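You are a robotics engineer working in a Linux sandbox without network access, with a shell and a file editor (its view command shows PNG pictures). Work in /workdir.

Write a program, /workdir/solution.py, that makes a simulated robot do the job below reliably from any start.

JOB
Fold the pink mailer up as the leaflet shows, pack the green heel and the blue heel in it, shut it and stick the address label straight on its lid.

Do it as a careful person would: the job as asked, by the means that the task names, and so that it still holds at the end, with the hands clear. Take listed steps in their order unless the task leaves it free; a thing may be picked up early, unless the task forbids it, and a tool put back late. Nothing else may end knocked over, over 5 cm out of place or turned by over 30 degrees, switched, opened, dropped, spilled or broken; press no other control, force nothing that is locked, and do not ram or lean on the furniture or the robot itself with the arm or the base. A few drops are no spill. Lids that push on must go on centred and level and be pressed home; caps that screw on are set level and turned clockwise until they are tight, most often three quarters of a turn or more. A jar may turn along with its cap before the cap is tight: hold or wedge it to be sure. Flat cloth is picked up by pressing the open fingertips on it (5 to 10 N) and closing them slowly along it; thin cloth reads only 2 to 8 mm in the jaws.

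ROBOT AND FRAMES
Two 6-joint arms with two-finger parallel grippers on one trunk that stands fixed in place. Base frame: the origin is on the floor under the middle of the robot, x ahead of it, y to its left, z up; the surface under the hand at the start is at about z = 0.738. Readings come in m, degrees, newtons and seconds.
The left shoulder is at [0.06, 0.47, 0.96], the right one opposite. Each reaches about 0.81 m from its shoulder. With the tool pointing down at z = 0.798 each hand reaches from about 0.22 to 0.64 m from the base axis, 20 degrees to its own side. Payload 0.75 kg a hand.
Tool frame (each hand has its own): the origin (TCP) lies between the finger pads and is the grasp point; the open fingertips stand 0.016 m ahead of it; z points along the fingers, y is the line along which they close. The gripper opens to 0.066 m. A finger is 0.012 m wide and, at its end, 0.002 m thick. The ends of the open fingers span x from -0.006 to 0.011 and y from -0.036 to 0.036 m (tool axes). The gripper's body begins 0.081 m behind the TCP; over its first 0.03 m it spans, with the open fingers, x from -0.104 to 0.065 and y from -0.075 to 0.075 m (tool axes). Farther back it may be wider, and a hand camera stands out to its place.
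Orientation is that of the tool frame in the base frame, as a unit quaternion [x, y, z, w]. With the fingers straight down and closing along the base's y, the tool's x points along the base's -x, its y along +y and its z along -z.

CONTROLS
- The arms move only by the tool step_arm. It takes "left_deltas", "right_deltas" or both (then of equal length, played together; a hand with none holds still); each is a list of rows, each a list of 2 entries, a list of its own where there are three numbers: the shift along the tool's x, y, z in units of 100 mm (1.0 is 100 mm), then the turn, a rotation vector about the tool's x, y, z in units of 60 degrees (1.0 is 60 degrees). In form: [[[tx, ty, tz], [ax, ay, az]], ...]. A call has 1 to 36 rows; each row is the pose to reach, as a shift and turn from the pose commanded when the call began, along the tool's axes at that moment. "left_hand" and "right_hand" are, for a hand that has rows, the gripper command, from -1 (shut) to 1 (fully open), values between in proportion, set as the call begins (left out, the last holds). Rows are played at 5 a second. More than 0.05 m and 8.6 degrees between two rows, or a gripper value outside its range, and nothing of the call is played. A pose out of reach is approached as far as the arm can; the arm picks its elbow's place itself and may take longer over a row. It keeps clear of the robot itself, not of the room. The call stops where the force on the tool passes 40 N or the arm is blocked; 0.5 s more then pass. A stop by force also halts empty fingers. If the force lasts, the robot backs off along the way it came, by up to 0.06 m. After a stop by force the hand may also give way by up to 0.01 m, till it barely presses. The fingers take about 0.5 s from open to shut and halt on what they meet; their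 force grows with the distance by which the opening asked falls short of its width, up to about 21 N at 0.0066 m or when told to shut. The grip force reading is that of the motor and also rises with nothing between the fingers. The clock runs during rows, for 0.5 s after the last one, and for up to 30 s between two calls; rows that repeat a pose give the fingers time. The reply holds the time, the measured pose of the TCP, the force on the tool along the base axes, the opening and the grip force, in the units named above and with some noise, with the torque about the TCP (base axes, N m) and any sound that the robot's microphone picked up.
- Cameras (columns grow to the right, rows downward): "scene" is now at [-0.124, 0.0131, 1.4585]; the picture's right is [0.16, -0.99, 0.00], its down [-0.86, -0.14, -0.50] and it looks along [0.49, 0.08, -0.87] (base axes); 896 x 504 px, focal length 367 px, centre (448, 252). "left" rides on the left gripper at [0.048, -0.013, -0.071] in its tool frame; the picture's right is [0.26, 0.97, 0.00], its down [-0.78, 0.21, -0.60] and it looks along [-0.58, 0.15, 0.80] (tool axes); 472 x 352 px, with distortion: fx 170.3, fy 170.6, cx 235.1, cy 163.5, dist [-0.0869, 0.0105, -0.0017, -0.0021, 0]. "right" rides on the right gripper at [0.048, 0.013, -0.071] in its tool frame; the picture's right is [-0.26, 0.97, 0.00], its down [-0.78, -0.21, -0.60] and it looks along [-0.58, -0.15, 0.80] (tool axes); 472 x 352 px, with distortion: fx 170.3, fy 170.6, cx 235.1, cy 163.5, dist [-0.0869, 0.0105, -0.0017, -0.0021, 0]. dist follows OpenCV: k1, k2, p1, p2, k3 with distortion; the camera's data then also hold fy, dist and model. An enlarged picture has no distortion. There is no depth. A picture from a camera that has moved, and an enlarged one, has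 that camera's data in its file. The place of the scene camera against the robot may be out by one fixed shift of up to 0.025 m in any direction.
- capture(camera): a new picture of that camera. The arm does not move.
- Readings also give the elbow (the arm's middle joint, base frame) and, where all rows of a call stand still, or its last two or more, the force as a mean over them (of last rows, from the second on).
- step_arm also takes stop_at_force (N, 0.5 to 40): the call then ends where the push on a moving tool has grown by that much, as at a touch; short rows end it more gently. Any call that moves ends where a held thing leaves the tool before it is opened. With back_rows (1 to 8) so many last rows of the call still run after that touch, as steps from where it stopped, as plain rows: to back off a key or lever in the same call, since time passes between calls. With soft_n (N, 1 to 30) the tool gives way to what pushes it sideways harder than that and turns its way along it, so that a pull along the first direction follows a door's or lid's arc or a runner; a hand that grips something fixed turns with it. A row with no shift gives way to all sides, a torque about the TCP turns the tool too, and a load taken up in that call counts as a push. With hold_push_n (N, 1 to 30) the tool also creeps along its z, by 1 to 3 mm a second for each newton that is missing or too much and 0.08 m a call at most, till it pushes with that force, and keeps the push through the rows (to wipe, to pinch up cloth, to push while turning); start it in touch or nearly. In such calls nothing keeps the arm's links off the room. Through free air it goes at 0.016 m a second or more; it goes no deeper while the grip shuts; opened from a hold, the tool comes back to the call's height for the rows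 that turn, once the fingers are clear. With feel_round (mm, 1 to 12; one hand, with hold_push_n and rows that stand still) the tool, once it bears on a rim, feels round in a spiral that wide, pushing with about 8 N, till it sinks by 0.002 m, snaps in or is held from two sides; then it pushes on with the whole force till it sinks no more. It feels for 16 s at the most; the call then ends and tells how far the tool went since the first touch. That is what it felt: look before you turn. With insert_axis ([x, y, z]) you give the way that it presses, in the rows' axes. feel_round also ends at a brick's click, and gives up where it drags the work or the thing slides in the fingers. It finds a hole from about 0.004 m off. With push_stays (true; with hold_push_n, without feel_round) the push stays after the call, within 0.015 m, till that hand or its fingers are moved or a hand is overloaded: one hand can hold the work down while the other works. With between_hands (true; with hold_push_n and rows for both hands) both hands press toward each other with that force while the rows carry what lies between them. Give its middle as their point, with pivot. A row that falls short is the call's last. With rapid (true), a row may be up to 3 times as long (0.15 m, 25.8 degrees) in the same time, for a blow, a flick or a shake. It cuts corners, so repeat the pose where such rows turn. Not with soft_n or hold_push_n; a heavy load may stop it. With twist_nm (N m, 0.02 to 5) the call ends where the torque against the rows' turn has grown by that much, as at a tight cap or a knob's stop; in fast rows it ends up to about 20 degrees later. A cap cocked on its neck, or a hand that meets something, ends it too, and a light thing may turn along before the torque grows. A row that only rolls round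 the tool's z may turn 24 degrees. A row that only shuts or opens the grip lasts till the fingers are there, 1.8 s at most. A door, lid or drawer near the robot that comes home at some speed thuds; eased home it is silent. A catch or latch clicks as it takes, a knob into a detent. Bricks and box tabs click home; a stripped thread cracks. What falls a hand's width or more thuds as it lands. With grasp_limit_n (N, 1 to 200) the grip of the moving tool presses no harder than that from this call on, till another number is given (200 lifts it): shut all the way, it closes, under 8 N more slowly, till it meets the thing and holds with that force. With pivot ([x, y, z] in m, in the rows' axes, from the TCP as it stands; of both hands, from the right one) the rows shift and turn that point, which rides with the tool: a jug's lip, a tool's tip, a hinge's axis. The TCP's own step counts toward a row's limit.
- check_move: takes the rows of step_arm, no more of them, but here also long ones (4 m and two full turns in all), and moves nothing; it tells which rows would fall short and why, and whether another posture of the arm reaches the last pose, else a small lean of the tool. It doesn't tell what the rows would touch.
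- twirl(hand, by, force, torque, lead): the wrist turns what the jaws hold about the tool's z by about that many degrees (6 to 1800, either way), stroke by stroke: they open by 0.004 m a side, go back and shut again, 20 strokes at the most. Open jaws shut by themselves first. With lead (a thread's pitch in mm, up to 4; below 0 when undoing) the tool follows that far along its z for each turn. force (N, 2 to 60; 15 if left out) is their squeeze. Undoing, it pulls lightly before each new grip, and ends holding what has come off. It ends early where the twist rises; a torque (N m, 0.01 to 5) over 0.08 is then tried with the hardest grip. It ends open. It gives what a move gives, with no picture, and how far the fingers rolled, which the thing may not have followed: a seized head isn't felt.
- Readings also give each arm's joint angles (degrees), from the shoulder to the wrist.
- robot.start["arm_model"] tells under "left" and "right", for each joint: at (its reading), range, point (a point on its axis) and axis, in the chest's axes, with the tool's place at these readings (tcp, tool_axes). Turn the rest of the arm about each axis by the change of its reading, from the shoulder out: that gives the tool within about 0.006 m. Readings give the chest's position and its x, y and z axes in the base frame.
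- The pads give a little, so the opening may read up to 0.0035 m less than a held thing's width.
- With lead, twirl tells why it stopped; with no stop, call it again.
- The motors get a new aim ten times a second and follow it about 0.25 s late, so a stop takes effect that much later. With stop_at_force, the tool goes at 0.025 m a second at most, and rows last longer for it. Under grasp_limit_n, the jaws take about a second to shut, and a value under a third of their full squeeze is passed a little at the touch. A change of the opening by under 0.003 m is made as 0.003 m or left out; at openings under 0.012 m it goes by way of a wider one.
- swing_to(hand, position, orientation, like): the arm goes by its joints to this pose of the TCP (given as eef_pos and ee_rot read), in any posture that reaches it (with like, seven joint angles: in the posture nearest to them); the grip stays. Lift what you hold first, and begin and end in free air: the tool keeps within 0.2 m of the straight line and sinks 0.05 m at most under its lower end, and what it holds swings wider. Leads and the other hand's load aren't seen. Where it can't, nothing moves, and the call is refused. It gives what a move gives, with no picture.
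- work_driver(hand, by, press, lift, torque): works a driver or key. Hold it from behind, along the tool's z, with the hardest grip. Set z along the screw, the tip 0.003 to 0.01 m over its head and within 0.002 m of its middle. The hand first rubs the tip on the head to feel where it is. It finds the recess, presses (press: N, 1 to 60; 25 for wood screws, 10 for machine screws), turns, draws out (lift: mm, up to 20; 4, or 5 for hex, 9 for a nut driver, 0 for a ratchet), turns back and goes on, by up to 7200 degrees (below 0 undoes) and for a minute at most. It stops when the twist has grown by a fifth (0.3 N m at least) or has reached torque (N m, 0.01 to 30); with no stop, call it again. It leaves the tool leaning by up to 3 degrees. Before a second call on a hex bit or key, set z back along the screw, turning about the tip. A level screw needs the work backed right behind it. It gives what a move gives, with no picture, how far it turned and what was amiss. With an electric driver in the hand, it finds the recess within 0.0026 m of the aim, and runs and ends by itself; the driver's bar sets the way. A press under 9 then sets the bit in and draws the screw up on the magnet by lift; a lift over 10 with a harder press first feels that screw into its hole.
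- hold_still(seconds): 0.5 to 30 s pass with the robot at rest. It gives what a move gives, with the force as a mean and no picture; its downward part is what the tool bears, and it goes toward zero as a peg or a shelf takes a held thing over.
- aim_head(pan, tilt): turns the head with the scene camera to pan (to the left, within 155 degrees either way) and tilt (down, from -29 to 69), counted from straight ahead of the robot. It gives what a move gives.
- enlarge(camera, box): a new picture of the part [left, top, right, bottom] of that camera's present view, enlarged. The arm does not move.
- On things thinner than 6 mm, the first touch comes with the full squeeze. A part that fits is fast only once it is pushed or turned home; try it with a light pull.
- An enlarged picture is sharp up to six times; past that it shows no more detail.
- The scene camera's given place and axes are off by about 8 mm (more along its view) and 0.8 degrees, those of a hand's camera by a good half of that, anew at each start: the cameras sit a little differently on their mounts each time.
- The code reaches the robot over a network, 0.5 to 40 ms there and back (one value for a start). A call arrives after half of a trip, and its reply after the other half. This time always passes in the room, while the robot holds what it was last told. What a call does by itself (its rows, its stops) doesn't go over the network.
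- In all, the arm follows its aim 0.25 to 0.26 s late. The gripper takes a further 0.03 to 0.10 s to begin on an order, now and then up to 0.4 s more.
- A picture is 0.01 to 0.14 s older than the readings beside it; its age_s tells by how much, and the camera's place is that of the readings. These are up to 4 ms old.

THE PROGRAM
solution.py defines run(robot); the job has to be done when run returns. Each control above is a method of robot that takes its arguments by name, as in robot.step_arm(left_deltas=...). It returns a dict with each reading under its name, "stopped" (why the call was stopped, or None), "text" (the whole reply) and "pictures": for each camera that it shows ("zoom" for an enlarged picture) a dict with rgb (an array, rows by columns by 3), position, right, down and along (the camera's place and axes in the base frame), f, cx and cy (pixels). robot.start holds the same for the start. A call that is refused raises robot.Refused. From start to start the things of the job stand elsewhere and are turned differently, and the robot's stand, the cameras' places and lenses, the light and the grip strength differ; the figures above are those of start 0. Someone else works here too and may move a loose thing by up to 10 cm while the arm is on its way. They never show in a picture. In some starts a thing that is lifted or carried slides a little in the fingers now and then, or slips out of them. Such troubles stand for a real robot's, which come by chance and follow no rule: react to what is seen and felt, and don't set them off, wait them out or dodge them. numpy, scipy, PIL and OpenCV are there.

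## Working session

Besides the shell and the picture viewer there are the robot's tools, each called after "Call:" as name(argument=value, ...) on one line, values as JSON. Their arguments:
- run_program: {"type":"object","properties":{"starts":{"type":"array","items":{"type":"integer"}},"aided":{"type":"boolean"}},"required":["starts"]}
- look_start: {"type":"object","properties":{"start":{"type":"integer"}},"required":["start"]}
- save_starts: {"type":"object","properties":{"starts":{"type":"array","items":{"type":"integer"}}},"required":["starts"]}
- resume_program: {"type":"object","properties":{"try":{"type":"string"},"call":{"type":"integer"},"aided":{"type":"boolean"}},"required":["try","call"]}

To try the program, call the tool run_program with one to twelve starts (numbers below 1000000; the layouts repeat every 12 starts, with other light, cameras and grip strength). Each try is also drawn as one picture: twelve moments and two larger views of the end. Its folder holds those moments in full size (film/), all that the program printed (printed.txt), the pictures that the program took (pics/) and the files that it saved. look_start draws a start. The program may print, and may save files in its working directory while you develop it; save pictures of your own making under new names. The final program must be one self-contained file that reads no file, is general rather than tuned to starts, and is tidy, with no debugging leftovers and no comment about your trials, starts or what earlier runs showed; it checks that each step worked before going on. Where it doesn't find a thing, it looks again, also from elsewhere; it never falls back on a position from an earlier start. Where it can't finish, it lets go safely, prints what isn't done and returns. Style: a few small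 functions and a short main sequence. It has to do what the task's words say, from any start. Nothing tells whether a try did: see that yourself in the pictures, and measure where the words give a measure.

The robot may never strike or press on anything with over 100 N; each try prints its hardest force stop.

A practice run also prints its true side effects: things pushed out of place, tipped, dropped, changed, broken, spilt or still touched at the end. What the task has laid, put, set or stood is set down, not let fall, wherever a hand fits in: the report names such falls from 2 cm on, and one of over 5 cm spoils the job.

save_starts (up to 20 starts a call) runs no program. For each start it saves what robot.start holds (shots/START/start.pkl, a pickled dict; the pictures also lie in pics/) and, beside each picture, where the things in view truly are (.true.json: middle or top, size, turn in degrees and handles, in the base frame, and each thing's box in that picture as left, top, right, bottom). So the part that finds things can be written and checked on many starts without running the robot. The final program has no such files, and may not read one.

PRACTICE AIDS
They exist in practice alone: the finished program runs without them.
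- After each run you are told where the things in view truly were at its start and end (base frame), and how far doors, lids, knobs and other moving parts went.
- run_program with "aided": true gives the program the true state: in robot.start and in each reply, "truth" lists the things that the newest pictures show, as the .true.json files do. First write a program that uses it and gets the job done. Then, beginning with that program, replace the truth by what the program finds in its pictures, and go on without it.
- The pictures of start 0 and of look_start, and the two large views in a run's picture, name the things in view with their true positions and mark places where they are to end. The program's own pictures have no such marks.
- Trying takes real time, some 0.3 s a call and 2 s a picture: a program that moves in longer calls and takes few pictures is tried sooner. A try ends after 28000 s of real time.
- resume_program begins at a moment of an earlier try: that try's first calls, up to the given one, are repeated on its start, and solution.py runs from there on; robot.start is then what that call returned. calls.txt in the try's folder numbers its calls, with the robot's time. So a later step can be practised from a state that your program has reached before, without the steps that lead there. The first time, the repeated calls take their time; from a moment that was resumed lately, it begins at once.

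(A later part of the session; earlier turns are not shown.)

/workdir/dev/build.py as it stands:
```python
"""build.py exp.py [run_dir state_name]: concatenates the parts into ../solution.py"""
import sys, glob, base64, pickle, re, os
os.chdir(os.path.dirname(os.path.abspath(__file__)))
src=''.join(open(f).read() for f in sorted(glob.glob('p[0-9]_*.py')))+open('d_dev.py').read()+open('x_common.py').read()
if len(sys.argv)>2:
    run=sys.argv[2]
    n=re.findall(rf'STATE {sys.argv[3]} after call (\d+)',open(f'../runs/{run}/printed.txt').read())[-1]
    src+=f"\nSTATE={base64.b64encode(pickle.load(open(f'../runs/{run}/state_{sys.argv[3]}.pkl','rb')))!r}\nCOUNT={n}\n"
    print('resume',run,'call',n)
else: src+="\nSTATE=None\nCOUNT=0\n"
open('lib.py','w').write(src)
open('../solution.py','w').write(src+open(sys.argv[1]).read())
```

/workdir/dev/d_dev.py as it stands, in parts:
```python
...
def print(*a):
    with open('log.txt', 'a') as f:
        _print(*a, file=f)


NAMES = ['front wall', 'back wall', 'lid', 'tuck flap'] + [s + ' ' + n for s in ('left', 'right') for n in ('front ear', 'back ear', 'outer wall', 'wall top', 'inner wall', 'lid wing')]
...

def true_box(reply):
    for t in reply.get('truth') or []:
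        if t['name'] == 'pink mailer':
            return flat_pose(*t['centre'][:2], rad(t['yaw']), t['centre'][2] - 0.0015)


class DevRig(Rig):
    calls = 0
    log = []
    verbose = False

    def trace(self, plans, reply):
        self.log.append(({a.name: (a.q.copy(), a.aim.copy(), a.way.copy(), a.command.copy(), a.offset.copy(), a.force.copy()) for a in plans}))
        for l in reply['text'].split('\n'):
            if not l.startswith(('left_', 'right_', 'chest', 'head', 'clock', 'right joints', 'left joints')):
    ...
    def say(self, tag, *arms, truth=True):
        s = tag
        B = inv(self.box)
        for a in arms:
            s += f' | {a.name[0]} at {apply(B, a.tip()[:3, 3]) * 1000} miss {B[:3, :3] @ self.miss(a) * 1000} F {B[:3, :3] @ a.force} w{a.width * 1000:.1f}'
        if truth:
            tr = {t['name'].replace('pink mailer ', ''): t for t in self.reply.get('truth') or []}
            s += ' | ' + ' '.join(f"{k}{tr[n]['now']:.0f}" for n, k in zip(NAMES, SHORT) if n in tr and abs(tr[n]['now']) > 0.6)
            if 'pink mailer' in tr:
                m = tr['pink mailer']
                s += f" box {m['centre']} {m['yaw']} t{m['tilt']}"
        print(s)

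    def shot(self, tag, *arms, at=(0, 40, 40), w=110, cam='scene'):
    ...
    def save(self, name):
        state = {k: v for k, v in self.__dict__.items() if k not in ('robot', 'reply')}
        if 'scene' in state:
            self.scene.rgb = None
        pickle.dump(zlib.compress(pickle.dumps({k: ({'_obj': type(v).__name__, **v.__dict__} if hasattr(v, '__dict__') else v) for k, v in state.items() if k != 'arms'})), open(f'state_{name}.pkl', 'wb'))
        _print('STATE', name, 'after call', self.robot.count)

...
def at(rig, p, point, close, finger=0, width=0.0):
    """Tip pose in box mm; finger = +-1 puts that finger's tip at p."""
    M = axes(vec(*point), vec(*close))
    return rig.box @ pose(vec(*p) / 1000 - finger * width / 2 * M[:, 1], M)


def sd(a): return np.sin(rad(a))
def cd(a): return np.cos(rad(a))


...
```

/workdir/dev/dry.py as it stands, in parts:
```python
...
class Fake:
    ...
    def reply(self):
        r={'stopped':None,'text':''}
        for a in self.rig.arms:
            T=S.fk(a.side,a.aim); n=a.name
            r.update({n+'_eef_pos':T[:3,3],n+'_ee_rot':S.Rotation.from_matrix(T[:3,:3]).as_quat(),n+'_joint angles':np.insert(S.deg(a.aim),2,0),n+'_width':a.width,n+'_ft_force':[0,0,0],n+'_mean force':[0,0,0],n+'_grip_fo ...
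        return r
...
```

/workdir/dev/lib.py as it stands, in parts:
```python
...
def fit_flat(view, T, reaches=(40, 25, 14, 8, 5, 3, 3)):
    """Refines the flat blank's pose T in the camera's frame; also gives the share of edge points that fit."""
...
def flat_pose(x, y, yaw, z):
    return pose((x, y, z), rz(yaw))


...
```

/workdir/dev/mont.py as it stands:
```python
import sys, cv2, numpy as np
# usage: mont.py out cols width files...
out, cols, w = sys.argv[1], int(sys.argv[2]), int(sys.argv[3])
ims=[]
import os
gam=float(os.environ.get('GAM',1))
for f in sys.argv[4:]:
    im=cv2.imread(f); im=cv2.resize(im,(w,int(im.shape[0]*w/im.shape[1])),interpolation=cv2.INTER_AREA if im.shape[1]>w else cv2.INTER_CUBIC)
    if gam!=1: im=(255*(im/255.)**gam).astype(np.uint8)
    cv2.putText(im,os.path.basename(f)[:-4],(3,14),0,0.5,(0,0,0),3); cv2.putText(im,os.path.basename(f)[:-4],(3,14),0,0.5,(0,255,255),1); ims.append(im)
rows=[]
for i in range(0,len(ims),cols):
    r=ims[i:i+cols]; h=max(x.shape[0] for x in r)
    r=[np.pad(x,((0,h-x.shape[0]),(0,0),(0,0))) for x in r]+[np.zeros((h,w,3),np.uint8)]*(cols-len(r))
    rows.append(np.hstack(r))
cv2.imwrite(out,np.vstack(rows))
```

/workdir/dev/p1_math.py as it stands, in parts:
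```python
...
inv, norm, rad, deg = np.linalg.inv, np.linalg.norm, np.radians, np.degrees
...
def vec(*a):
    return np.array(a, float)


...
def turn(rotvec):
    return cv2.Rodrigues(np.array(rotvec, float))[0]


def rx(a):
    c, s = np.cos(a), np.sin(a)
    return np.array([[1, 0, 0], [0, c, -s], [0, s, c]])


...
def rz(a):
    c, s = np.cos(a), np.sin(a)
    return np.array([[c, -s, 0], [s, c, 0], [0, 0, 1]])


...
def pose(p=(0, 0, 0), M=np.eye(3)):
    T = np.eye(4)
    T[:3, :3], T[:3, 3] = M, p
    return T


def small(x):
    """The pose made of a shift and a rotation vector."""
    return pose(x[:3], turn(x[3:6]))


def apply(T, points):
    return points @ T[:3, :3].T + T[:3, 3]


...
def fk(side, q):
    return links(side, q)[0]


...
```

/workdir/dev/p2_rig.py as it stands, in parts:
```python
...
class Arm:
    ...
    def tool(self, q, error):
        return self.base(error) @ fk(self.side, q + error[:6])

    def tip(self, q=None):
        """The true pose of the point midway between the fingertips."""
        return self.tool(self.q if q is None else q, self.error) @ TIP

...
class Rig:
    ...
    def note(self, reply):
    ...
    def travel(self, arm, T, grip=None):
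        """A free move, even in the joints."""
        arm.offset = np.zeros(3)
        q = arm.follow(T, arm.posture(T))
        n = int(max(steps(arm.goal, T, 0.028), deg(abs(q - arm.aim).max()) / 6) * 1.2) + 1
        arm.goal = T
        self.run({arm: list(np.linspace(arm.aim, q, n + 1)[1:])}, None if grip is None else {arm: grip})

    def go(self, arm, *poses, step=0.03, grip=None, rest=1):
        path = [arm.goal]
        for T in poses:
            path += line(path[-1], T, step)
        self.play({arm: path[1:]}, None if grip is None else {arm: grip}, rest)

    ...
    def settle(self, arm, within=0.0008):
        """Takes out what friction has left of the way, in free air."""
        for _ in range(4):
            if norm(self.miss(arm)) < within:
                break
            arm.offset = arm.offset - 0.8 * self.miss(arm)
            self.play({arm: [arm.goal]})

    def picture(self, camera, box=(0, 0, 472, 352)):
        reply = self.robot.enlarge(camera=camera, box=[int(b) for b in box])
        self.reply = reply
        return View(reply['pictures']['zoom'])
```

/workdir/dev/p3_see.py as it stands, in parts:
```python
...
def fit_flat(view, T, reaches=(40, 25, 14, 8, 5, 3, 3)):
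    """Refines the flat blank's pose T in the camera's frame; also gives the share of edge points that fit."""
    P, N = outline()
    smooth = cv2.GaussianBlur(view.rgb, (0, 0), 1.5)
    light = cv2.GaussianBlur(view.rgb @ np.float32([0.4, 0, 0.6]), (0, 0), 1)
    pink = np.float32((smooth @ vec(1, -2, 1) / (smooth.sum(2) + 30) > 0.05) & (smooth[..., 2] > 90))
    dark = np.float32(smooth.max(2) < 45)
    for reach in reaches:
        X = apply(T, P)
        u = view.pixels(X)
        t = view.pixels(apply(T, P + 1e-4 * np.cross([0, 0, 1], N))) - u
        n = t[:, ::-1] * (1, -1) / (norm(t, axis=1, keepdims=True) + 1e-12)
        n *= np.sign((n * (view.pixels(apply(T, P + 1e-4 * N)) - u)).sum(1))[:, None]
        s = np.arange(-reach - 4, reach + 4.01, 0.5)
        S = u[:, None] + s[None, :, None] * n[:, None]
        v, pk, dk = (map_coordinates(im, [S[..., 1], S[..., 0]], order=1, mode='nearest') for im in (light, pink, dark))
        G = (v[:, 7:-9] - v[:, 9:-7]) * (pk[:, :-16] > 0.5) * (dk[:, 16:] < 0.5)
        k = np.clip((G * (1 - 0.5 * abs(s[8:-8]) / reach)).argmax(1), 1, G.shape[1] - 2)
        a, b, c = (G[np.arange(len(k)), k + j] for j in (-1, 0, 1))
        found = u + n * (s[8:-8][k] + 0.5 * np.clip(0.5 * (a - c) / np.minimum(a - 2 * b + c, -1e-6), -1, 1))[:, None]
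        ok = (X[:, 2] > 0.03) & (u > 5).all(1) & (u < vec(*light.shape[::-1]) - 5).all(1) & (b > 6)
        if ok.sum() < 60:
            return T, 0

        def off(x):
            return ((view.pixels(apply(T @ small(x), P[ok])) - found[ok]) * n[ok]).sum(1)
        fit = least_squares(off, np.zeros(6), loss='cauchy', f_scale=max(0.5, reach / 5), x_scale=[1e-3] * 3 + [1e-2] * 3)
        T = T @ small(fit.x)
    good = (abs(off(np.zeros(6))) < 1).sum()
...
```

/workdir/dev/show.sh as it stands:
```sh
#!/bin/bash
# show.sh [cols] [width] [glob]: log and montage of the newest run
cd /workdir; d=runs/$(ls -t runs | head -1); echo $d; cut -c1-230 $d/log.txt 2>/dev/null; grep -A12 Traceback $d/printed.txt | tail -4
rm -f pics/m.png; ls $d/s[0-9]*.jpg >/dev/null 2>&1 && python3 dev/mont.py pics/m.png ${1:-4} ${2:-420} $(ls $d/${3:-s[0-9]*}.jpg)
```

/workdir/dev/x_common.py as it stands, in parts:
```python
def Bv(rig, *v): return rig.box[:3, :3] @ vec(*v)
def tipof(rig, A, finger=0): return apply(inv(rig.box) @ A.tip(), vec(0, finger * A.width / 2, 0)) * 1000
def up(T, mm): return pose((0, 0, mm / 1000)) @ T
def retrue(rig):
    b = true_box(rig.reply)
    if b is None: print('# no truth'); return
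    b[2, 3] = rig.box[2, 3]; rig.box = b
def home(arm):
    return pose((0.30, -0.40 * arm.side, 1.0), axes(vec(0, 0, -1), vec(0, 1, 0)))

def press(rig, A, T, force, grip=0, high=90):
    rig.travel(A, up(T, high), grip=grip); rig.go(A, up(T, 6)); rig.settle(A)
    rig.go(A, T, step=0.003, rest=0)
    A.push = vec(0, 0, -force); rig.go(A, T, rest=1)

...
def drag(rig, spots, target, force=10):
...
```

View /workdir/pics/m.png

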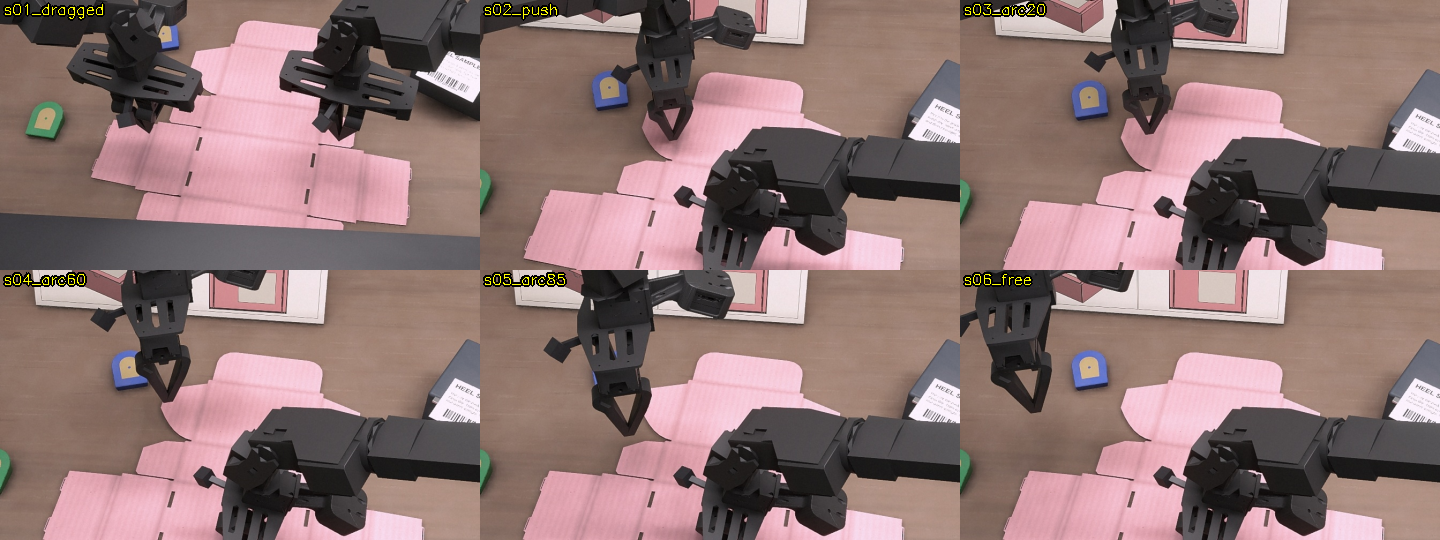

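```bash
cd /workdir/dev && cat >> x_common.py <<'EOF'

def lookflat(rig, A):
    v = rig.picture(A.name)
    cam = A.tool(A.q, A.error) @ small(A.error[12:]) @ inv(fk(A.side, A.q)) @ v.camera
    b = true_box(rig.reply)
    seen, share = fit_flat(v, inv(cam) @ (rig.box if b is None else b))
    T = cam @ seen
    rig.box = flat_pose(*T[:2, 3], np.arctan2(T[1, 0], T[0, 0]), rig.box[2, 3])
    print('look', round(share, 2), T[:3, 3] * 1000, round(deg(np.arctan2(T[1, 0], T[0, 0])), 1))
EOF
cat > e9.py <<'EOF'

@guarded
def run(rig, L, R):
    D = (0, 0, -1)
    for k in range(3):
        target = flat_pose(0.24, 0.13, rad(-90), rig.box[2, 3])
        drag(rig, {L: at(rig, (-60, 170, 3), D, (-1, 0, 0)), R: at(rig, (130, 40, 3), D, (-1, 0, 0))}, target)
        lookflat(rig, L)
        if norm((rig.box - target)[:3, 3]) < 0.008: break
    rig.travel(L, up(home(L), 30))
    press(rig, R, at(rig, (20, 40, 3), (-0.3, 0, -1), (0, 1, 0)), 12); rig.say('hold', R)
    n = vec(0, 1, 0); e = 80
    sp = lambda p: at(rig, p, -n * cd(e) - vec(0, 0, sd(e)), n, 1, 0.066)
    P = vec(-30, 274, 0.4)
    rig.travel(L, sp(P + 4 * n + (0, -20, 100)), grip=0.066); lookflat(rig, L)
    rig.save('a')
    rig.go(L, sp(P + 4 * n + (0, 0, 5))); rig.settle(L)
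    rig.go(L, sp(P + 4 * n), step=0.002); rig.say(f'down {tipof(rig, L, 1)}', L)
    rig.go(L, sp(P), step=0.002)
    L.push = -3 * Bv(rig, *n); rig.go(L, sp(P), rest=2); rig.shot(f'push', L, at=(0, 150, 50), w=80); print(tipof(rig, L, 1))
    for a in (3, 6, 10, 15, 20, 30, 45, 60, 75):
        M = rx(rad(a)); c = vec(0, 54, 1.5)
        L.push = -3 * Bv(rig, *(M @ n))
        rig.go(L, sp(c + M @ (P - c)), step=0.005)
        (rig.shot if a in (20, 45, 75) else lambda *a, **k: rig.say(*a))(f'arc{a}', L, at=(0, 150, 70))
    rig.save('b')
    L.push = np.zeros(3)
    rig.go(L, up(L.goal, 10), pose(Bv(rig, -.07, 0, .02)) @ L.goal); rig.shot('free', at=(0, 120, 70))
    rig.save('c')
EOF
python3 build.py e9.py 005_start3 cal && python3 dry.py
```

```text
resume 005_start3 call 42
STATE a after call 82Traceback (most recent call last):
  File "/workdir/dev/dry.py", line 22, in <module>
    f=Fake(); S.run(f); print('dry ok, s',f.rows/5); os.system("grep -h 'CLASH\\|^#' log.txt 2>/dev/null | head -%s"%(sys.argv[1] if len(sys.argv)>1 else 20))
              ~~~~~^^^
  File "/workdir/solution.py", line 511, in run
    body(rig, *rig.arms)
    ~~~~^^^^^^^^^^^^^^^^
  File "/workdir/solution.py", line 573, in run
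    rig.go(L, sp(P + 4 * n + (0, 0, 5))); rig.settle(L)
    ~~~~~~^^^^^^^^^^^^^^^^^^^^^^^^^^^^^^
  File "/workdir/solution.py", line 286, in go
    self.play({arm: path[1:]}, None if grip is None else {arm: grip}, rest)
    ~~~~~~~~~^^^^^^^^^^^^^^^^^^^^^^^^^^^^^^^^^^^^^^^^^^^^^^^^^^^^^^^^^^^^^^
  File "/workdir/solution.py", line 259, in play
    raise Failed(f'the {arm.name} hand cannot reach {T[:3, 3].round(3)} {deg(q).round()}')
sol.Failed: the left hand cannot reach [0.6 0.  0.8] [ 40.  67.  22.   5.  73. -69.]
```

Call:
resume_program(try="005_start3", call=42, aided=true)

```text
start 3: the program ran to its end; ended at 168 s after 69 calls; force stops 0; side effects: sp box is still touched; picture: runs/021_start3/film.png
truly, at the start (base frame, m): pink mailer middle [0.337, 0.037, 0.745], turned -104.0 degrees; green heel middle [0.36, 0.385, 0.753], turned -7.0 degrees; pink mailer inside top [0.341, 0.036, 0.747], turned -104.0 degrees; blue heel middle [0.531, 0.244, 0.753], turned 15.0 degrees; address label middle [0.428, -0.192, 0.819], turned -121.0 degrees; pink mailer right outer wall middle [0.308, -0.078, 0.745], turned to -0.0 degrees (shut 90.0, open 0.0); pink mailer right back ear middle [0.391, -0.089, 0.745], turned to 0.0 degrees (shut 90.0, open 0.0); pink mailer right wall top middle [0.3, -0.111, 0.745], turned to 0.0 degrees (shut 90.0, open 0.0); pink mailer back wall middle [0.419, 0.016, 0.745], turned to -0.0 degrees (shut 90.0, open 0.0); pink mailer right inner wall middle [0.292, -0.143, 0.745], turned to 0.0 degrees (shut 90.0, open 0.0); pink mailer right front ear middle [0.23, -0.048, 0.745], turned to -0.0 degrees (shut 90.0, open 0.0); pink mailer right lid wing middle [0.476, -0.101, 0.745], turned to 0.0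 degrees (shut 90.0, open 0.0); pink mailer front wall middle [0.256, 0.058, 0.745], turned to 0.0 degrees (shut 90.0, open 0.0); pink mailer lid middle [0.5, -0.004, 0.745], turned to -0.0 degrees (shut 90.0, open 0.0); label feeder middle [0.469, -0.217, 0.781], turned -121.0 degrees; pink mailer left back ear middle [0.445, 0.122, 0.745], turned to 0.0 degrees (shut 90.0, open 0.0)
truly, at the end (base frame, m): pink mailer middle [0.234, 0.13, 0.745], turned -93.0 degrees; green heel middle [0.36, 0.385, 0.753], turned -7.0 degrees; pink mailer inside top [0.238, 0.13, 0.747], turned -93.0 degrees; blue heel middle [0.531, 0.244, 0.753], turned 15.0 degrees; address label middle [0.428, -0.192, 0.819], turned -121.0 degrees; pink mailer back wall middle [0.319, 0.125, 0.745], turned to -0.0 degrees (shut 90.0, open 0.0); pink mailer right back ear middle [0.31, 0.017, 0.745], turned to 0.0 degrees (shut 90.0, open 0.0); pink mailer right outer wall middle [0.227, 0.012, 0.745], turned to 0.0 degrees (shut 90.0, open 0.0); pink mailer lid middle [0.401, 0.12, 0.745], turned to 0.0 degrees (shut 90.0, open 0.0); pink mailer front wall middle [0.15, 0.136, 0.745], turned to 0.0 degrees (shut 90.0, open 0.0); pink mailer right wall top middle [0.225, -0.022, 0.745], turned to 0.2 degrees (shut 90.0, open 0.0); pink mailer left back ear middle [0.324, 0.234, 0.745], turned to 0.0 degrees (shut 90.0, open 0.0); pink mailer right lid wing middle [0.396, 0.021, 0.745], turned to 0.0 degrees (shut 90.0, open 0.0); pink mailer left outer wall middle [0.241, 0.249, 0.745], turned to -0.0 degrees (shut 90.0, open 0.0); pink mailer right inner wall middle [0.223, -0.055, 0.745], turned to -0.0 degrees (shut 90.0, open 0.0); pink mailer left lid wing middle [0.408, 0.219, 0.745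], turned to 0.0 degrees (shut 90.0, open 0.0)
truly, parts that move: pink mailer right outer wall turns from 90 (shut) to 0 (open) degrees: -0 at the start, -0 to -0 on the way, 0 at the end; pink mailer right back ear turns from 90 (shut) to 0 (open) degrees: 0 at the start, 0 to 0 on the way, 0 at the end; pink mailer right wall top turns from 90 (shut) to 0 (open) degrees: 0 at the start, 0 to 0.2 on the way, 0.2 at the end; pink mailer back wall turns from 90 (shut) to 0 (open) degrees: -0 at the start, -0 to 1.1 on the way, -0 at the end; pink mailer right inner wall turns from 90 (shut) to 0 (open) degrees: 0 at the start, 0 to 0 on the way, -0 at the end; pink mailer right front ear turns from 90 (shut) to 0 (open) degrees: -0 at the start, -0 to -0 on the way, 0 at the end; pink mailer right lid wing turns from 90 (shut) to 0 (open) degrees: 0 at the start, 0 to 0 on the way, 0 at the end; pink mailer front wall turns from 90 (shut) to 0 (open) degrees: 0 at the start, 0 to 0 on the way, 0 at the end
STATE a after call 88
STATE b after call 109
STATE c after call 111
```

```bash
cd /workdir && dev/show.sh 3 480
```

```text
runs/021_start3
dragged | l at [-167.9   31.3    3.2] miss [-0.5  1.   0.2] F [3.7 7.4 0.3] w0.0 | r at [ 50.9 -40.6   3.2] miss [1.7 7.2 0.2] F [10.6  0.7  9.2] w0.0 |  box [0.267, 0.129, 0.745] -98.0 t0
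look 0.44 [279.6 127.6 784.9] -95.8
dragged | l at [-75.8 124.3   3.3] miss [-0.5  0.9  0.3] F [3.2 7.7 0.9] w0.0 | r at [129.8  18.1   3.3] miss [2.9 4.8 0.3] F [-6.3  4.4  4.3] w0.0 |  box [0.237, 0.131, 0.745] -94.0 t0
look 0.76 [239.5 130.7 742.6] -94.6
hold | r at [17.3 41.2  4.8] miss [-2.7  1.2  1.8] F [-1.8  0.6  6.9] w0.0 |  box [0.237, 0.131, 0.745] -94.0 t0
look 0.68 [238.9 128.9 721.4] -94.0
down [-29.1 277.7   1.6] | l at [-29.  245.3   7.3] miss [ 1.  -0.2  1.1] F [-4.7 -7.5  1.6] w65.8 |  box [0.237, 0.131, 0.745] -94.0 t0
push | l at [-28.9 241.3   6.7] miss [ 1.1 -0.2  0.5] F [ 5.3 14.1 -1.8] w66.0 |  box [0.237, 0.131, 0.745] -94.0 t0
[-29.  273.8   1.1]
arc3 | l at [-31.8 238.1  14.5] miss [-1.8 -3.2 -3.2] F [-1.   2.4 -2.5] w66.0 | B1 L1 box [0.234, 0.13, 0.745] -93.0 t0
arc6 | l at [-27.5 235.3  25.8] miss [ 2.5 -5.1 -3.3] F [ 5.5  9.7 -2.7] w65.8 |  box [0.234, 0.13, 0.745] -93.0 t0
arc10 | l at [-27.2 234.1  41. ] miss [ 2.8 -4.3 -3.3] F [ 5.9 10.1 -2.4] w65.8 |  box [0.234, 0.13, 0.745] -93.0 t0
arc15 | l at [-27.3 229.8  60.5] miss [ 2.7 -4.5 -2.6] F [ 4.9  8.  -2.4] w65.8 |  box [0.234, 0.13, 0.745] -93.0 t0
arc20 | l at [-27.5 224.5  79.1] miss [ 2.5 -4.2 -2.3] F [ 5.8  9.7 -1. ] w65.8 |  box [0.234, 0.13, 0.745] -93.0 t0
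arc30 | l at [-27.6 209.1 114.2] miss [ 2.4 -3.5 -2.1] F [ 5.3  9.9 -1.7] w65.8 |  box [0.234, 0.13, 0.745] -93.0 t0
arc45 | l at [-27.6 174.8 160.2] miss [ 2.4 -3.1 -1.8] F [ 4.8  8.5 -0.2] w65.8 |  box [0.234, 0.13, 0.745] -93.0 t0
arc60 | l at [-28.7 128.7 195.7] miss [ 1.3 -3.7 -1.5] F [ 1.8  3.3 -1.2] w65.8 |  box [0.234, 0.13, 0.745] -93.0 t0
arc75 | l at [-28.7  78.4 218.5] miss [ 1.3 -1.1 -1. ] F [5.2 6.2 1.9] w65.8 |  box [0.234, 0.13, 0.745] -93.0 t0
free |  box [0.234, 0.13, 0.745] -93.0 t0
```

View /workdir/pics/m.png

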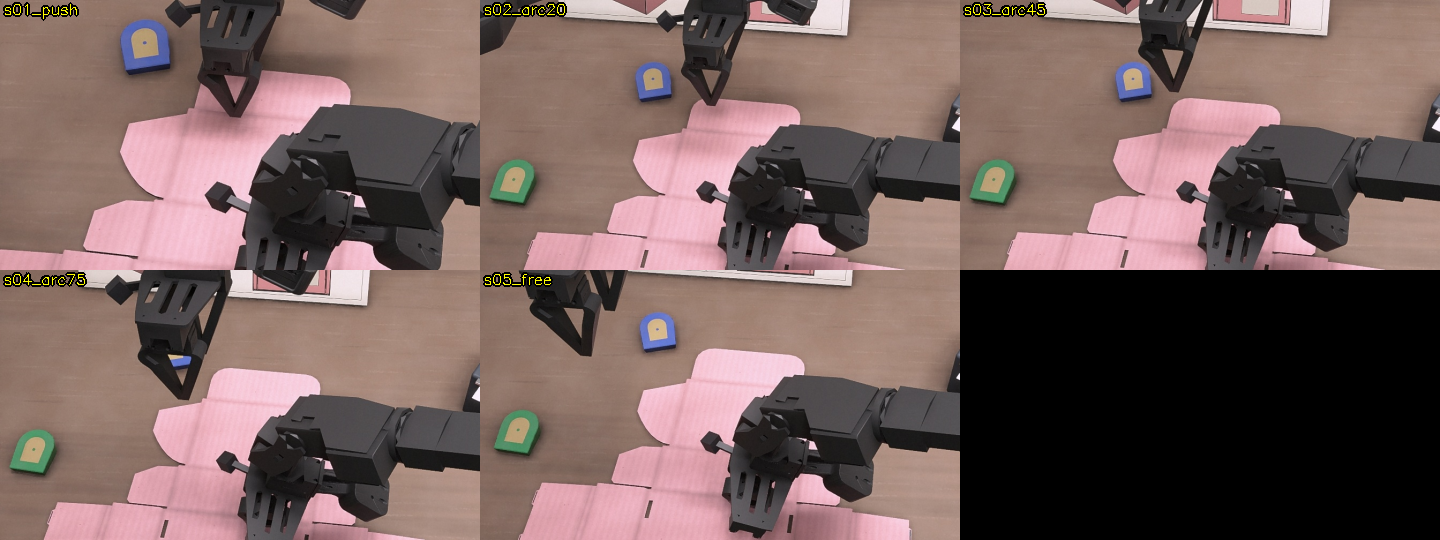

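```bash
cd /workdir/dev && python3 - <<'EOF'
s=open('d_dev.py').read()
a=s.index("def true_box"); b=s.index("class DevRig")
s=s[:a]+'''PIV = {'': (0, 0), ' front wall': (0, -54), ' back wall': (0, 54), ' right outer wall': (88.3, 0), ' left outer wall': (-88.3, 0)}
CEN = {' front wall': (0, -84), ' lid': (0, 167.6), ' right outer wall': (118.75, 0), ' left outer wall': (-118.75, 0), ' right inner wall': (185, 0), ' left inner wall': (-185, 0), ' back wall': (0, 84.65)}


def true_box(reply):
    tr = {t['name']: t for t in reply.get('truth') or []}
    if 'pink mailer' not in tr: return None
    m = tr['pink mailer']
    pairs = [(v, tr['pink mailer' + k].get('pivot', m['centre'])[:2]) for k, v in PIV.items() if 'pink mailer' + k in tr]
    pairs += [(v, tr['pink mailer' + k]['centre'][:2]) for k, v in CEN.items() if 'pink mailer' + k in tr and abs(tr['pink mailer' + k]['centre'][2] - m['centre'][2]) < .0015 and abs(tr['pink mailer' + k]['now']) < 2]
    A, B = np.array(pairs, float).transpose(1, 0, 2)
    x = least_squares(lambda x: np.r_[(A @ rz(x[2])[:2, :2].T + x[:2] - B * 1000).ravel(), deg(x[2]) - m['yaw']], vec(*m['centre'][:2], rad(m['yaw']) / 1000) * 1000).x
    return flat_pose(x[0] / 1000, x[1] / 1000, x[2], m['centre'][2] - 0.0015)


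'''+s[b:]
s=s.replace("""                s += f" box {m['centre']} {m['yaw']} t{m['tilt']}\"""","""                E = B @ true_box(self.reply)
                s += f" | off {E[:3, 3] * 1000} {deg(np.arctan2(E[1, 0], E[0, 0])):.1f}" + (f" t{m['tilt']}" if m['tilt'] else '')""")
open('d_dev.py','w').write(s)
s=open('x_common.py').read()
s=s.replace("""    A.push = vec(0, 0, -force); rig.go(A, T, rest=1)
""","""    A.push = vec(0, 0, -0.7 * force)
    for _ in range(4):
        rig.go(A, T, rest=2)
        if A.force[2] > force - 2: break
        A.push[2] -= 0.7 * (force - A.force[2])
""")
open('x_common.py','w').write(s)
EOF
cat > e9.py <<'EOF'

@guarded
def run(rig, L, R):
    D = (0, 0, -1)
    for k in range(3):
        target = flat_pose(0.24, 0.09, rad(-90), rig.box[2, 3])
        drag(rig, {L: at(rig, (-90, 40, 3), D, (-1, 0, 0)), R: at(rig, (130, 40, 3), D, (-1, 0, 0))}, target, 14)
        rig.shot('dragged', w=130); retrue(rig)
        if norm((rig.box - target)[:3, 3]) < 0.008: break
    rig.travel(L, up(home(L), 30))
    press(rig, R, at(rig, (0, 40, 3), (-0.3, 0, -1), (0, 1, 0)), 20); rig.say(f'hold {R.push}', R); retrue(rig)
    n = vec(0, 1, 0); e = 80
    sp = lambda p: at(rig, p, -n * cd(e) - vec(0, 0, sd(e)), n, 1, 0.066)
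    P = vec(-40, 274, 0.3)
    rig.travel(L, sp(P + 4 * n + (0, -20, 100)), grip=0.066)
    rig.save('a')
    rig.go(L, sp(P + 4 * n + (0, 0, 5))); rig.settle(L)
    rig.go(L, sp(P + 4 * n), step=0.002); rig.say(f'down {tipof(rig, L, 1)}', L)
    rig.go(L, sp(P), step=0.002)
    L.push = -3 * Bv(rig, *n); rig.go(L, sp(P), rest=2); rig.shot(f'push', L, at=(0, 150, 50), w=80); print(tipof(rig, L, 1))
    for a in (3, 6, 10, 15, 20, 30, 45, 60, 75):
        M = rx(rad(a)); c = vec(0, 54, 1.5)
        L.push = -3 * Bv(rig, *(M @ n))
        rig.go(L, sp(c + M @ (P - c - n * min(a / 3, 3))), step=0.005)
        (rig.shot if a in (20, 45, 75) else lambda *a, **k: rig.say(*a))(f'arc{a}', L, at=(0, 150, 70))
    rig.save('b')
    L.push = np.zeros(3)
    rig.go(L, up(L.goal, 10), pose(Bv(rig, -.07, 0, .02)) @ L.goal); rig.shot('free', at=(0, 120, 70))
    rig.save('c')
EOF
python3 build.py e9.py 005_start3 cal && python3 dry.py
```

```text
resume 005_start3 call 42
# no truth
# no truth
STATE a after call 68
STATE b after call 85
STATE c after call 87
dry ok, s 75.2
```

Call:
resume_program(try="005_start3", call=42, aided=true)

```text
start 3: the program ran to its end; ended at 196 s after 94 calls; force stops 0; side effects: sp box is still touched; picture: runs/022_start3/film.png
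truly, at the start (base frame, m): pink mailer middle [0.337, 0.037, 0.745], turned -104.0 degrees; green heel middle [0.36, 0.385, 0.753], turned -7.0 degrees; pink mailer inside top [0.341, 0.036, 0.747], turned -104.0 degrees; blue heel middle [0.531, 0.244, 0.753], turned 15.0 degrees; address label middle [0.428, -0.192, 0.819], turned -121.0 degrees; pink mailer right outer wall middle [0.308, -0.078, 0.745], turned to -0.0 degrees (shut 90.0, open 0.0); pink mailer right back ear middle [0.391, -0.089, 0.745], turned to 0.0 degrees (shut 90.0, open 0.0); pink mailer right wall top middle [0.3, -0.111, 0.745], turned to 0.0 degrees (shut 90.0, open 0.0); pink mailer back wall middle [0.419, 0.016, 0.745], turned to -0.0 degrees (shut 90.0, open 0.0); pink mailer right inner wall middle [0.292, -0.143, 0.745], turned to 0.0 degrees (shut 90.0, open 0.0); pink mailer right front ear middle [0.23, -0.048, 0.745], turned to -0.0 degrees (shut 90.0, open 0.0); pink mailer right lid wing middle [0.476, -0.101, 0.745], turned to 0.0 degrees (shut 90.0, open 0.0); pink mailer front wall middle [0.256, 0.058, 0.745], turned to 0.0 degrees (shut 90.0, open 0.0); pink mailer lid middle [0.5, -0.004, 0.745], turned to -0.0 degrees (shut 90.0, open 0.0); label feeder middle [0.469, -0.217, 0.781], turned -121.0 degrees; pink mailer left back ear middle [0.445, 0.122, 0.745], turned to 0.0 degrees (shut 90.0, open 0.0)
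truly, at the end (base frame, m): pink mailer middle [0.247, 0.09, 0.745], turned -92.0 degrees; green heel middle [0.36, 0.385, 0.753], turned -7.0 degrees; pink mailer inside top [0.251, 0.089, 0.747], turned -92.0 degrees; blue heel middle [0.531, 0.244, 0.753], turned 15.0 degrees; address label middle [0.428, -0.192, 0.819], turned -121.0 degrees; pink mailer back wall middle [0.332, 0.087, 0.745], turned to -0.0 degrees (shut 90.0, open 0.0); pink mailer right back ear middle [0.327, -0.022, 0.745], turned to 0.0 degrees (shut 90.0, open 0.0); pink mailer right outer wall middle [0.244, -0.029, 0.745], turned to 0.1 degrees (shut 90.0, open 0.0); pink mailer front wall middle [0.163, 0.092, 0.745], turned to 0.0 degrees (shut 90.0, open 0.0); pink mailer left back ear middle [0.334, 0.196, 0.745], turned to 0.0 degrees (shut 90.0, open 0.0); pink mailer lid middle [0.415, 0.085, 0.746], turned to 0.4 degrees (shut 90.0, open 0.0); pink mailer left outer wall middle [0.251, 0.209, 0.745], turned to 0.0 degrees (shut 90.0, open 0.0); pink mailer right wall top middle [0.243, -0.063, 0.745], turned to 0.2 degrees (shut 90.0, open 0.0); pink mailer right lid wing middle [0.412, -0.015, 0.746], turned to -0.1 degrees (shut 90.0, open 0.0); pink mailer left wall top middle [0.252, 0.242, 0.745], turned to 0.0 degrees (shut 90.0, open 0.0); pink mailer left lid wing middle [0.418, 0.184, 0.746], turned to 0.2 degrees (shut 90.0, open 0.0)
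truly, parts that move: pink mailer right outer wall turns from 90 (shut) to 0 (open) degrees: -0 at the start, -0 to 0.1 on the way, 0.1 at the end; pink mailer right back ear turns from 90 (shut) to 0 (open) degrees: 0 at the start, 0 to 0 on the way, 0 at the end; pink mailer right wall top turns from 90 (shut) to 0 (open) degrees: 0 at the start, 0 to 0.2 on the way, 0.2 at the end; pink mailer back wall turns from 90 (shut) to 0 (open) degrees: -0 at the start, -0 to 10.7 on the way, -0 at the end; pink mailer right inner wall turns from 90 (shut) to 0 (open) degrees: 0 at the start, 0 to 0 on the way, -0 at the end; pink mailer right front ear turns from 90 (shut) to 0 (open) degrees: -0 at the start, -0 to -0 on the way, 0 at the end; pink mailer right lid wing turns from 90 (shut) to 0 (open) degrees: 0 at the start, -0.1 to 0 on the way, -0.1 at the end; pink mailer front wall turns from 90 (shut) to 0 (open) degrees: 0 at the start, 0 to 0 on the way, 0 at the end
STATE a after call 113
STATE b after call 134
STATE c after call 136
```

```bash
cd /workdir && dev/show.sh 3 480
```

```text
runs/022_start3
dragged | l at [-126.8  -91.2    3.1] miss [-1.7  1.8  0.1] F [1.8 7.  1.7] w0.0 | r at [ 91.6 -26.4   3.2] miss [ 3.7 11.3  0.2] F [ 9.4  4.  14.7] w0.0 |  | off [-31.2 -82.8   0. ] 7.5
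dragged |  | off [ 3. 25.  0.] -7.1
dragged | l at [-95.    5.9   2.9] miss [-0.9  2.6 -0.1] F [3.8 7.  2.2] w0.0 | r at [125.8  34.7   3.4] miss [1.6 4.1 0.4] F [ 8.4 -0.7  9. ] w0.0 |  | off [ -1.4 -12.9   0. ] 3.9
dragged |  | off [-0. 12.  0.] -3.4
dragged | l at [-93.6  25.5   3. ] miss [-2.1  2.8  0. ] F [3.1 7.3 3.2] w0.0 | r at [127.9  40.2   3.5] miss [-0.2  4.6  0.5] F [-2.5  4.  13.7] w0.0 |  | off [ 0.8 -2.6  0. ] 1.2
dragged |  | off [1.  8.3 0. ] -2.3
hold [  0.    0.  -23.3] | r at [-0.9 40.8  4.5] miss [-0.9  0.8  1.5] F [-5.5  1.3 19. ] w0.0 |  | off [-1.6  0.7  0. ] -0.2
down [-41.2 278.3   0.7] | l at [-41.1 246.2   6.1] miss [-1.1  0.7  0.1] F [5.1 6.4 9. ] w65.1 |  | off [0.1 0.  0. ] 0.0
push | l at [-41.1 243.    8.1] miss [-1.1  1.5  2.1] F [ 7.8 16.2 -2.5] w66.0 |  | off [0.1 0.  0. ] 0.0
[-41.2 275.5   2.6]
arc3 | l at [-42.  241.7  18.6] miss [-2.   1.4  1.1] F [ 6.  14.5 -3.1] w66.0 | B2 L2 | off [ 0.6 -0.7  0. ] 0.3
arc6 | l at [-42.1 240.9  30.9] miss [-2.1  2.4  2.1] F [ 6.1 14.3 -2.3] w66.0 | B3 L4 | off [ 0.6 -0.7  0. ] 0.3
arc10 | l at [-42.  238.1  46. ] miss [-2.   2.6  2.3] F [ 7.  15.5 -2.5] w66.0 | B5 L6 T2 | off [ 0.6 -0.8  0. ] 0.4
arc15 | l at [-43.4 232.9  63.9] miss [-3.4  1.5  1.7] F [ 4.3 13.4 -1.3] w66.0 | B8 L9 T3 | off [ 0.9 -1.7  0. ] 0.8
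arc20 | l at [-43.4 227.3  80.6] miss [-3.4  1.5  0.3] F [ 6.4 14.4 -2.3] w66.0 | B11 L11 T4 | off [ 0.9 -1.7  0. ] 0.8
arc30 | l at [-37.8 205.6 113.1] miss [ 2.2 -4.4 -1.6] F [ 7.2 10.6  0. ] w65.8 |  | off [ 0.9 -1.7  0. ] 0.8
arc45 | l at [-38.1 171.8 158.4] miss [ 1.9 -4.  -1.4] F [ 5.2  8.4 -0.1] w65.8 |  | off [ 0.9 -1.7  0. ] 0.8
arc60 | l at [-38.6 128.2 193.6] miss [ 1.4 -2.9 -0.9] F [6.8 8.  0.1] w65.8 |  | off [ 0.9 -1.7  0. ] 0.8
arc75 | l at [-38.8  77.3 215.5] miss [ 1.2 -1.6 -1. ] F [5.8 6.9 1.3] w65.8 |  | off [ 0.9 -1.7  0. ] 0.8
free |  | off [ 0.9 -1.7  0. ] 0.8
```

```bash
cd /workdir/dev && cat > p25_box.py <<'EOF'


# ---------------------------------------------------------------- the mailer
# Its frame is in mm: the origin is on the table under the floor's middle, x to the right, y toward the lid.

X, Y, Z = np.eye(3)
# Each panel: the panel it hangs on, a point of its crease, the way it sticks out, its outline on the right half.
MIDDLE_PANELS = {
    'floor': (None, (0, 0), Y, [(88.3, -54), (88.3, 54)]),
    'front': ('floor', (0, -54), -Y, [(85, -54), (85, -114), (13, -114)]),
    'back': ('floor', (0, 54), Y, [(85, 54), (85, 115.3)]),
    'lid': ('back', (0, 115.3), Y, [(77, 115.3), (77, 220)]),
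    'tuck': ('lid', (0, 220), Y, [(72.2, 220), (72.2, 252), (70.5, 260.4), (65.8, 267.6), (58.6, 272.3), (50.2, 274)])}
SIDE_PANELS = {
    'front ear': ('front', (85, 0), [(85, -112.5), (109, -110.5), (134, -96.3), (134, -60.5), (130, -56.7), (85, -56.7)]),
    'back ear': ('back', (85, 0), [(85, 56.7), (130, 56.7), (134, 60.5), (134, 96.3), (109, 110.5), (85, 112.5)]),
    'outer': ('floor', (88.3, 0), [(88.3, -55.3), (149.2, -55.3), (149.2, 55.3), (88.3, 55.3)]),
    'top': ('outer', (149.2, 0), [(149.2, -51.5), (156, -51.2), (156, 51.2), (149.2, 51.5)]),
    'inner': ('top', (156, 0), [(156, -51.2), (214, -48), (214, 48), (156, 51.2)]),
    'wing': ('lid', (77, 0), [(77, 117), (87, 119), (95, 123), (105, 131), (115, 142.5), (128.3, 162), (128.3, 194.5), (77, 213)])}


def panel_table():
    """Every panel, named as (kind, side), with its parent, crease, outward way and corners."""
    table = {}
    for kind, (parent, crease, out, half) in MIDDLE_PANELS.items():
        corners = half + [(-x, y) for x, y in half[::-1]]
        table[kind, 0] = (parent and (parent, 0), vec(*crease, 1.5), out, np.array([(*p, 1.5) for p in corners]))
    for side in (-1, 1):
        for kind, (parent, crease, corners) in SIDE_PANELS.items():
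            table[kind, side] = ((parent, side * (parent in SIDE_PANELS)), vec(side * crease[0], 0, 1.5), side * X,
                                 np.array([(side * x, y, 1.5) for x, y in corners]))
    return table


PANELS = panel_table()


def folded(angles):
    """Where each panel of the flat blank goes when its creases stand at these angles."""
    places = {None: np.eye(4)}
    for name, (parent, crease, out, _) in PANELS.items():
        M = turn(np.cross(out, Z) * rad(angles.get(name, 0)))
        places[name] = places[parent] @ pose(crease - M @ crease, M)
    return places
EOF
cat >> x_common.py <<'EOF'

KEYS = [('front', 0), ('back', 0), ('lid', 0), ('tuck', 0)] + [(k, s) for s in (-1, 1) for k in ('front ear', 'back ear', 'outer', 'top', 'inner', 'wing')]
def true_angles(rig):
    tr = {t['name'].replace('pink mailer ', ''): t for t in rig.reply.get('truth') or []}
    rig.ang = {**getattr(rig, 'ang', {}), **{k: tr[n]['now'] for n, k in zip(NAMES, KEYS) if n in tr}}
    return rig.ang
def onpanel(rig, A, finger, name):
    b = true_box(rig.reply)
    if b is None: b = rig.box
    b[2, 3] = rig.box[2, 3]
    return apply(inv(folded(true_angles(rig))[name]), apply(inv(b) @ A.tip(), vec(0, finger * A.width / 2, 0)) * 1000)
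EOF
sed -i "s/glob.glob('p\[0-9\]_\*.py')/glob.glob('p[0-9]*_*.py'),key=lambda f:f.split('_')[0].ljust(4,'0')/" build.py; sed -i 's/^        X = apply(T, P)/        C = apply(T, P)/; s/view.pixels(X)/view.pixels(C)/; s/(X\[:, 2\] > 0.03)/(C[:, 2] > 0.03)/' p3_see.py
cat > e10.py <<'EOF'

@guarded
def run(rig, L, R):
    n = vec(0, 1, 0); e = 80
    sp = lambda p: at(rig, p, -n * cd(e) - vec(0, 0, sd(e)), n, 1, 0.066)
    P = vec(-40, 274, 0.3)
    rig.shot(f'start', L, at=(0, 200, 30), w=45)
    tell = lambda t: rig.say(f'{t} on {onpanel(rig, L, 1, ("tuck", 0))}', L)
    rig.go(L, sp(P + 4 * n + (0, 0, 5))); rig.settle(L)
    rig.go(L, sp(P + 4 * n), step=0.002); tell('down')
    rig.go(L, sp(P - (0, 0, 0.5)), step=0.002); tell('in')
    L.push = -3 * Bv(rig, *n) + (0, 0, -2); rig.go(L, sp(P), rest=2); tell('push')
    def arc(a):
        M = rx(rad(a)); c = vec(0, 54, 1.5)
        L.push = -3 * Bv(rig, *(M @ n))
        rig.go(L, sp(c + M @ (P - c - n * min(a / 3, 3))), step=0.008); tell(f'arc{a}')
    arc(4); arc(10)
    for k in range(5):
        rig.note(rig.robot.hold_still(seconds=3)); tell('wait')
    for a in (14, 18, 22, 26, 30): arc(a)
EOF
python3 build.py e10.py 022_start3 a && python3 dry.py
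```

```text
resume 022_start3 call 113
dry ok, s 14.2
```

Call:
resume_program(try="022_start3", call=113, aided=true)

```text
start 3: the program ran to its end; ended at 201 s after 21 calls; force stops 0; side effects: sp box is still touched; picture: runs/023_start3/film.png
truly, at the start (base frame, m): pink mailer middle [0.337, 0.037, 0.745], turned -104.0 degrees; green heel middle [0.36, 0.385, 0.753], turned -7.0 degrees; pink mailer inside top [0.341, 0.036, 0.747], turned -104.0 degrees; blue heel middle [0.531, 0.244, 0.753], turned 15.0 degrees; address label middle [0.428, -0.192, 0.819], turned -121.0 degrees; pink mailer right outer wall middle [0.308, -0.078, 0.745], turned to -0.0 degrees (shut 90.0, open 0.0); pink mailer right back ear middle [0.391, -0.089, 0.745], turned to 0.0 degrees (shut 90.0, open 0.0); pink mailer right wall top middle [0.3, -0.111, 0.745], turned to 0.0 degrees (shut 90.0, open 0.0); pink mailer back wall middle [0.419, 0.016, 0.745], turned to -0.0 degrees (shut 90.0, open 0.0); pink mailer right inner wall middle [0.292, -0.143, 0.745], turned to 0.0 degrees (shut 90.0, open 0.0); pink mailer right front ear middle [0.23, -0.048, 0.745], turned to -0.0 degrees (shut 90.0, open 0.0); pink mailer right lid wing middle [0.476, -0.101, 0.745], turned to 0.0 degrees (shut 90.0, open 0.0); pink mailer front wall middle [0.256, 0.058, 0.745], turned to 0.0 degrees (shut 90.0, open 0.0); pink mailer lid middle [0.5, -0.004, 0.745], turned to -0.0 degrees (shut 90.0, open 0.0); label feeder middle [0.469, -0.217, 0.781], turned -121.0 degrees; pink mailer left back ear middle [0.445, 0.122, 0.745], turned to 0.0 degrees (shut 90.0, open 0.0)
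truly, at the end (base frame, m): pink mailer middle [0.248, 0.09, 0.745], turned -92.0 degrees; green heel middle [0.36, 0.385, 0.753], turned -7.0 degrees; pink mailer inside top [0.252, 0.09, 0.747], turned -92.0 degrees; blue heel middle [0.531, 0.244, 0.753], turned 15.0 degrees; address label middle [0.428, -0.192, 0.819], turned -121.0 degrees; pink mailer back wall middle [0.333, 0.087, 0.745], turned to -0.0 degrees (shut 90.0, open 0.0); pink mailer right back ear middle [0.327, -0.022, 0.745], turned to 0.0 degrees (shut 90.0, open 0.0); pink mailer right outer wall middle [0.244, -0.029, 0.745], turned to 0.0 degrees (shut 90.0, open 0.0); pink mailer front wall middle [0.164, 0.093, 0.745], turned to 0.0 degrees (shut 90.0, open 0.0); pink mailer left back ear middle [0.335, 0.196, 0.745], turned to 0.0 degrees (shut 90.0, open 0.0); pink mailer lid middle [0.416, 0.084, 0.746], turned to 0.3 degrees (shut 90.0, open 0.0); pink mailer left outer wall middle [0.252, 0.209, 0.745], turned to 0.0 degrees (shut 90.0, open 0.0); pink mailer tuck flap middle [0.495, 0.081, 0.746], turned to 0.7 degrees (shut 90.0, open 0.0); pink mailer left lid wing middle [0.419, 0.183, 0.746], turned to 0.3 degrees (shut 90.0, open 0.0); pink mailer right wall top middle [0.243, -0.063, 0.745], turned to 0.2 degrees (shut 90.0, open 0.0); pink mailer right lid wing middle [0.412, -0.015, 0.746], turned to -0.1 degrees (shut 90.0, open 0.0)
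truly, parts that move: pink mailer right outer wall turns from 90 (shut) to 0 (open) degrees: -0 at the start, -0 to -0 on the way, 0 at the end; pink mailer right back ear turns from 90 (shut) to 0 (open) degrees: 0 at the start, 0 to 0 on the way, 0 at the end; pink mailer right wall top turns from 90 (shut) to 0 (open) degrees: 0 at the start, 0 to 0.2 on the way, 0.2 at the end; pink mailer back wall turns from 90 (shut) to 0 (open) degrees: -0 at the start, -0 to 11.6 on the way, -0 at the end; pink mailer right inner wall turns from 90 (shut) to 0 (open) degrees: 0 at the start, 0 to 0 on the way, -0 at the end; pink mailer right front ear turns from 90 (shut) to 0 (open) degrees: -0 at the start, -0 to -0 on the way, 0 at the end; pink mailer right lid wing turns from 90 (shut) to 0 (open) degrees: 0 at the start, -0.1 to 0 on the way, -0.1 at the end; pink mailer front wall turns from 90 (shut) to 0 (open) degrees: 0 at the start, 0 to 0 on the way, 0 at the end
```

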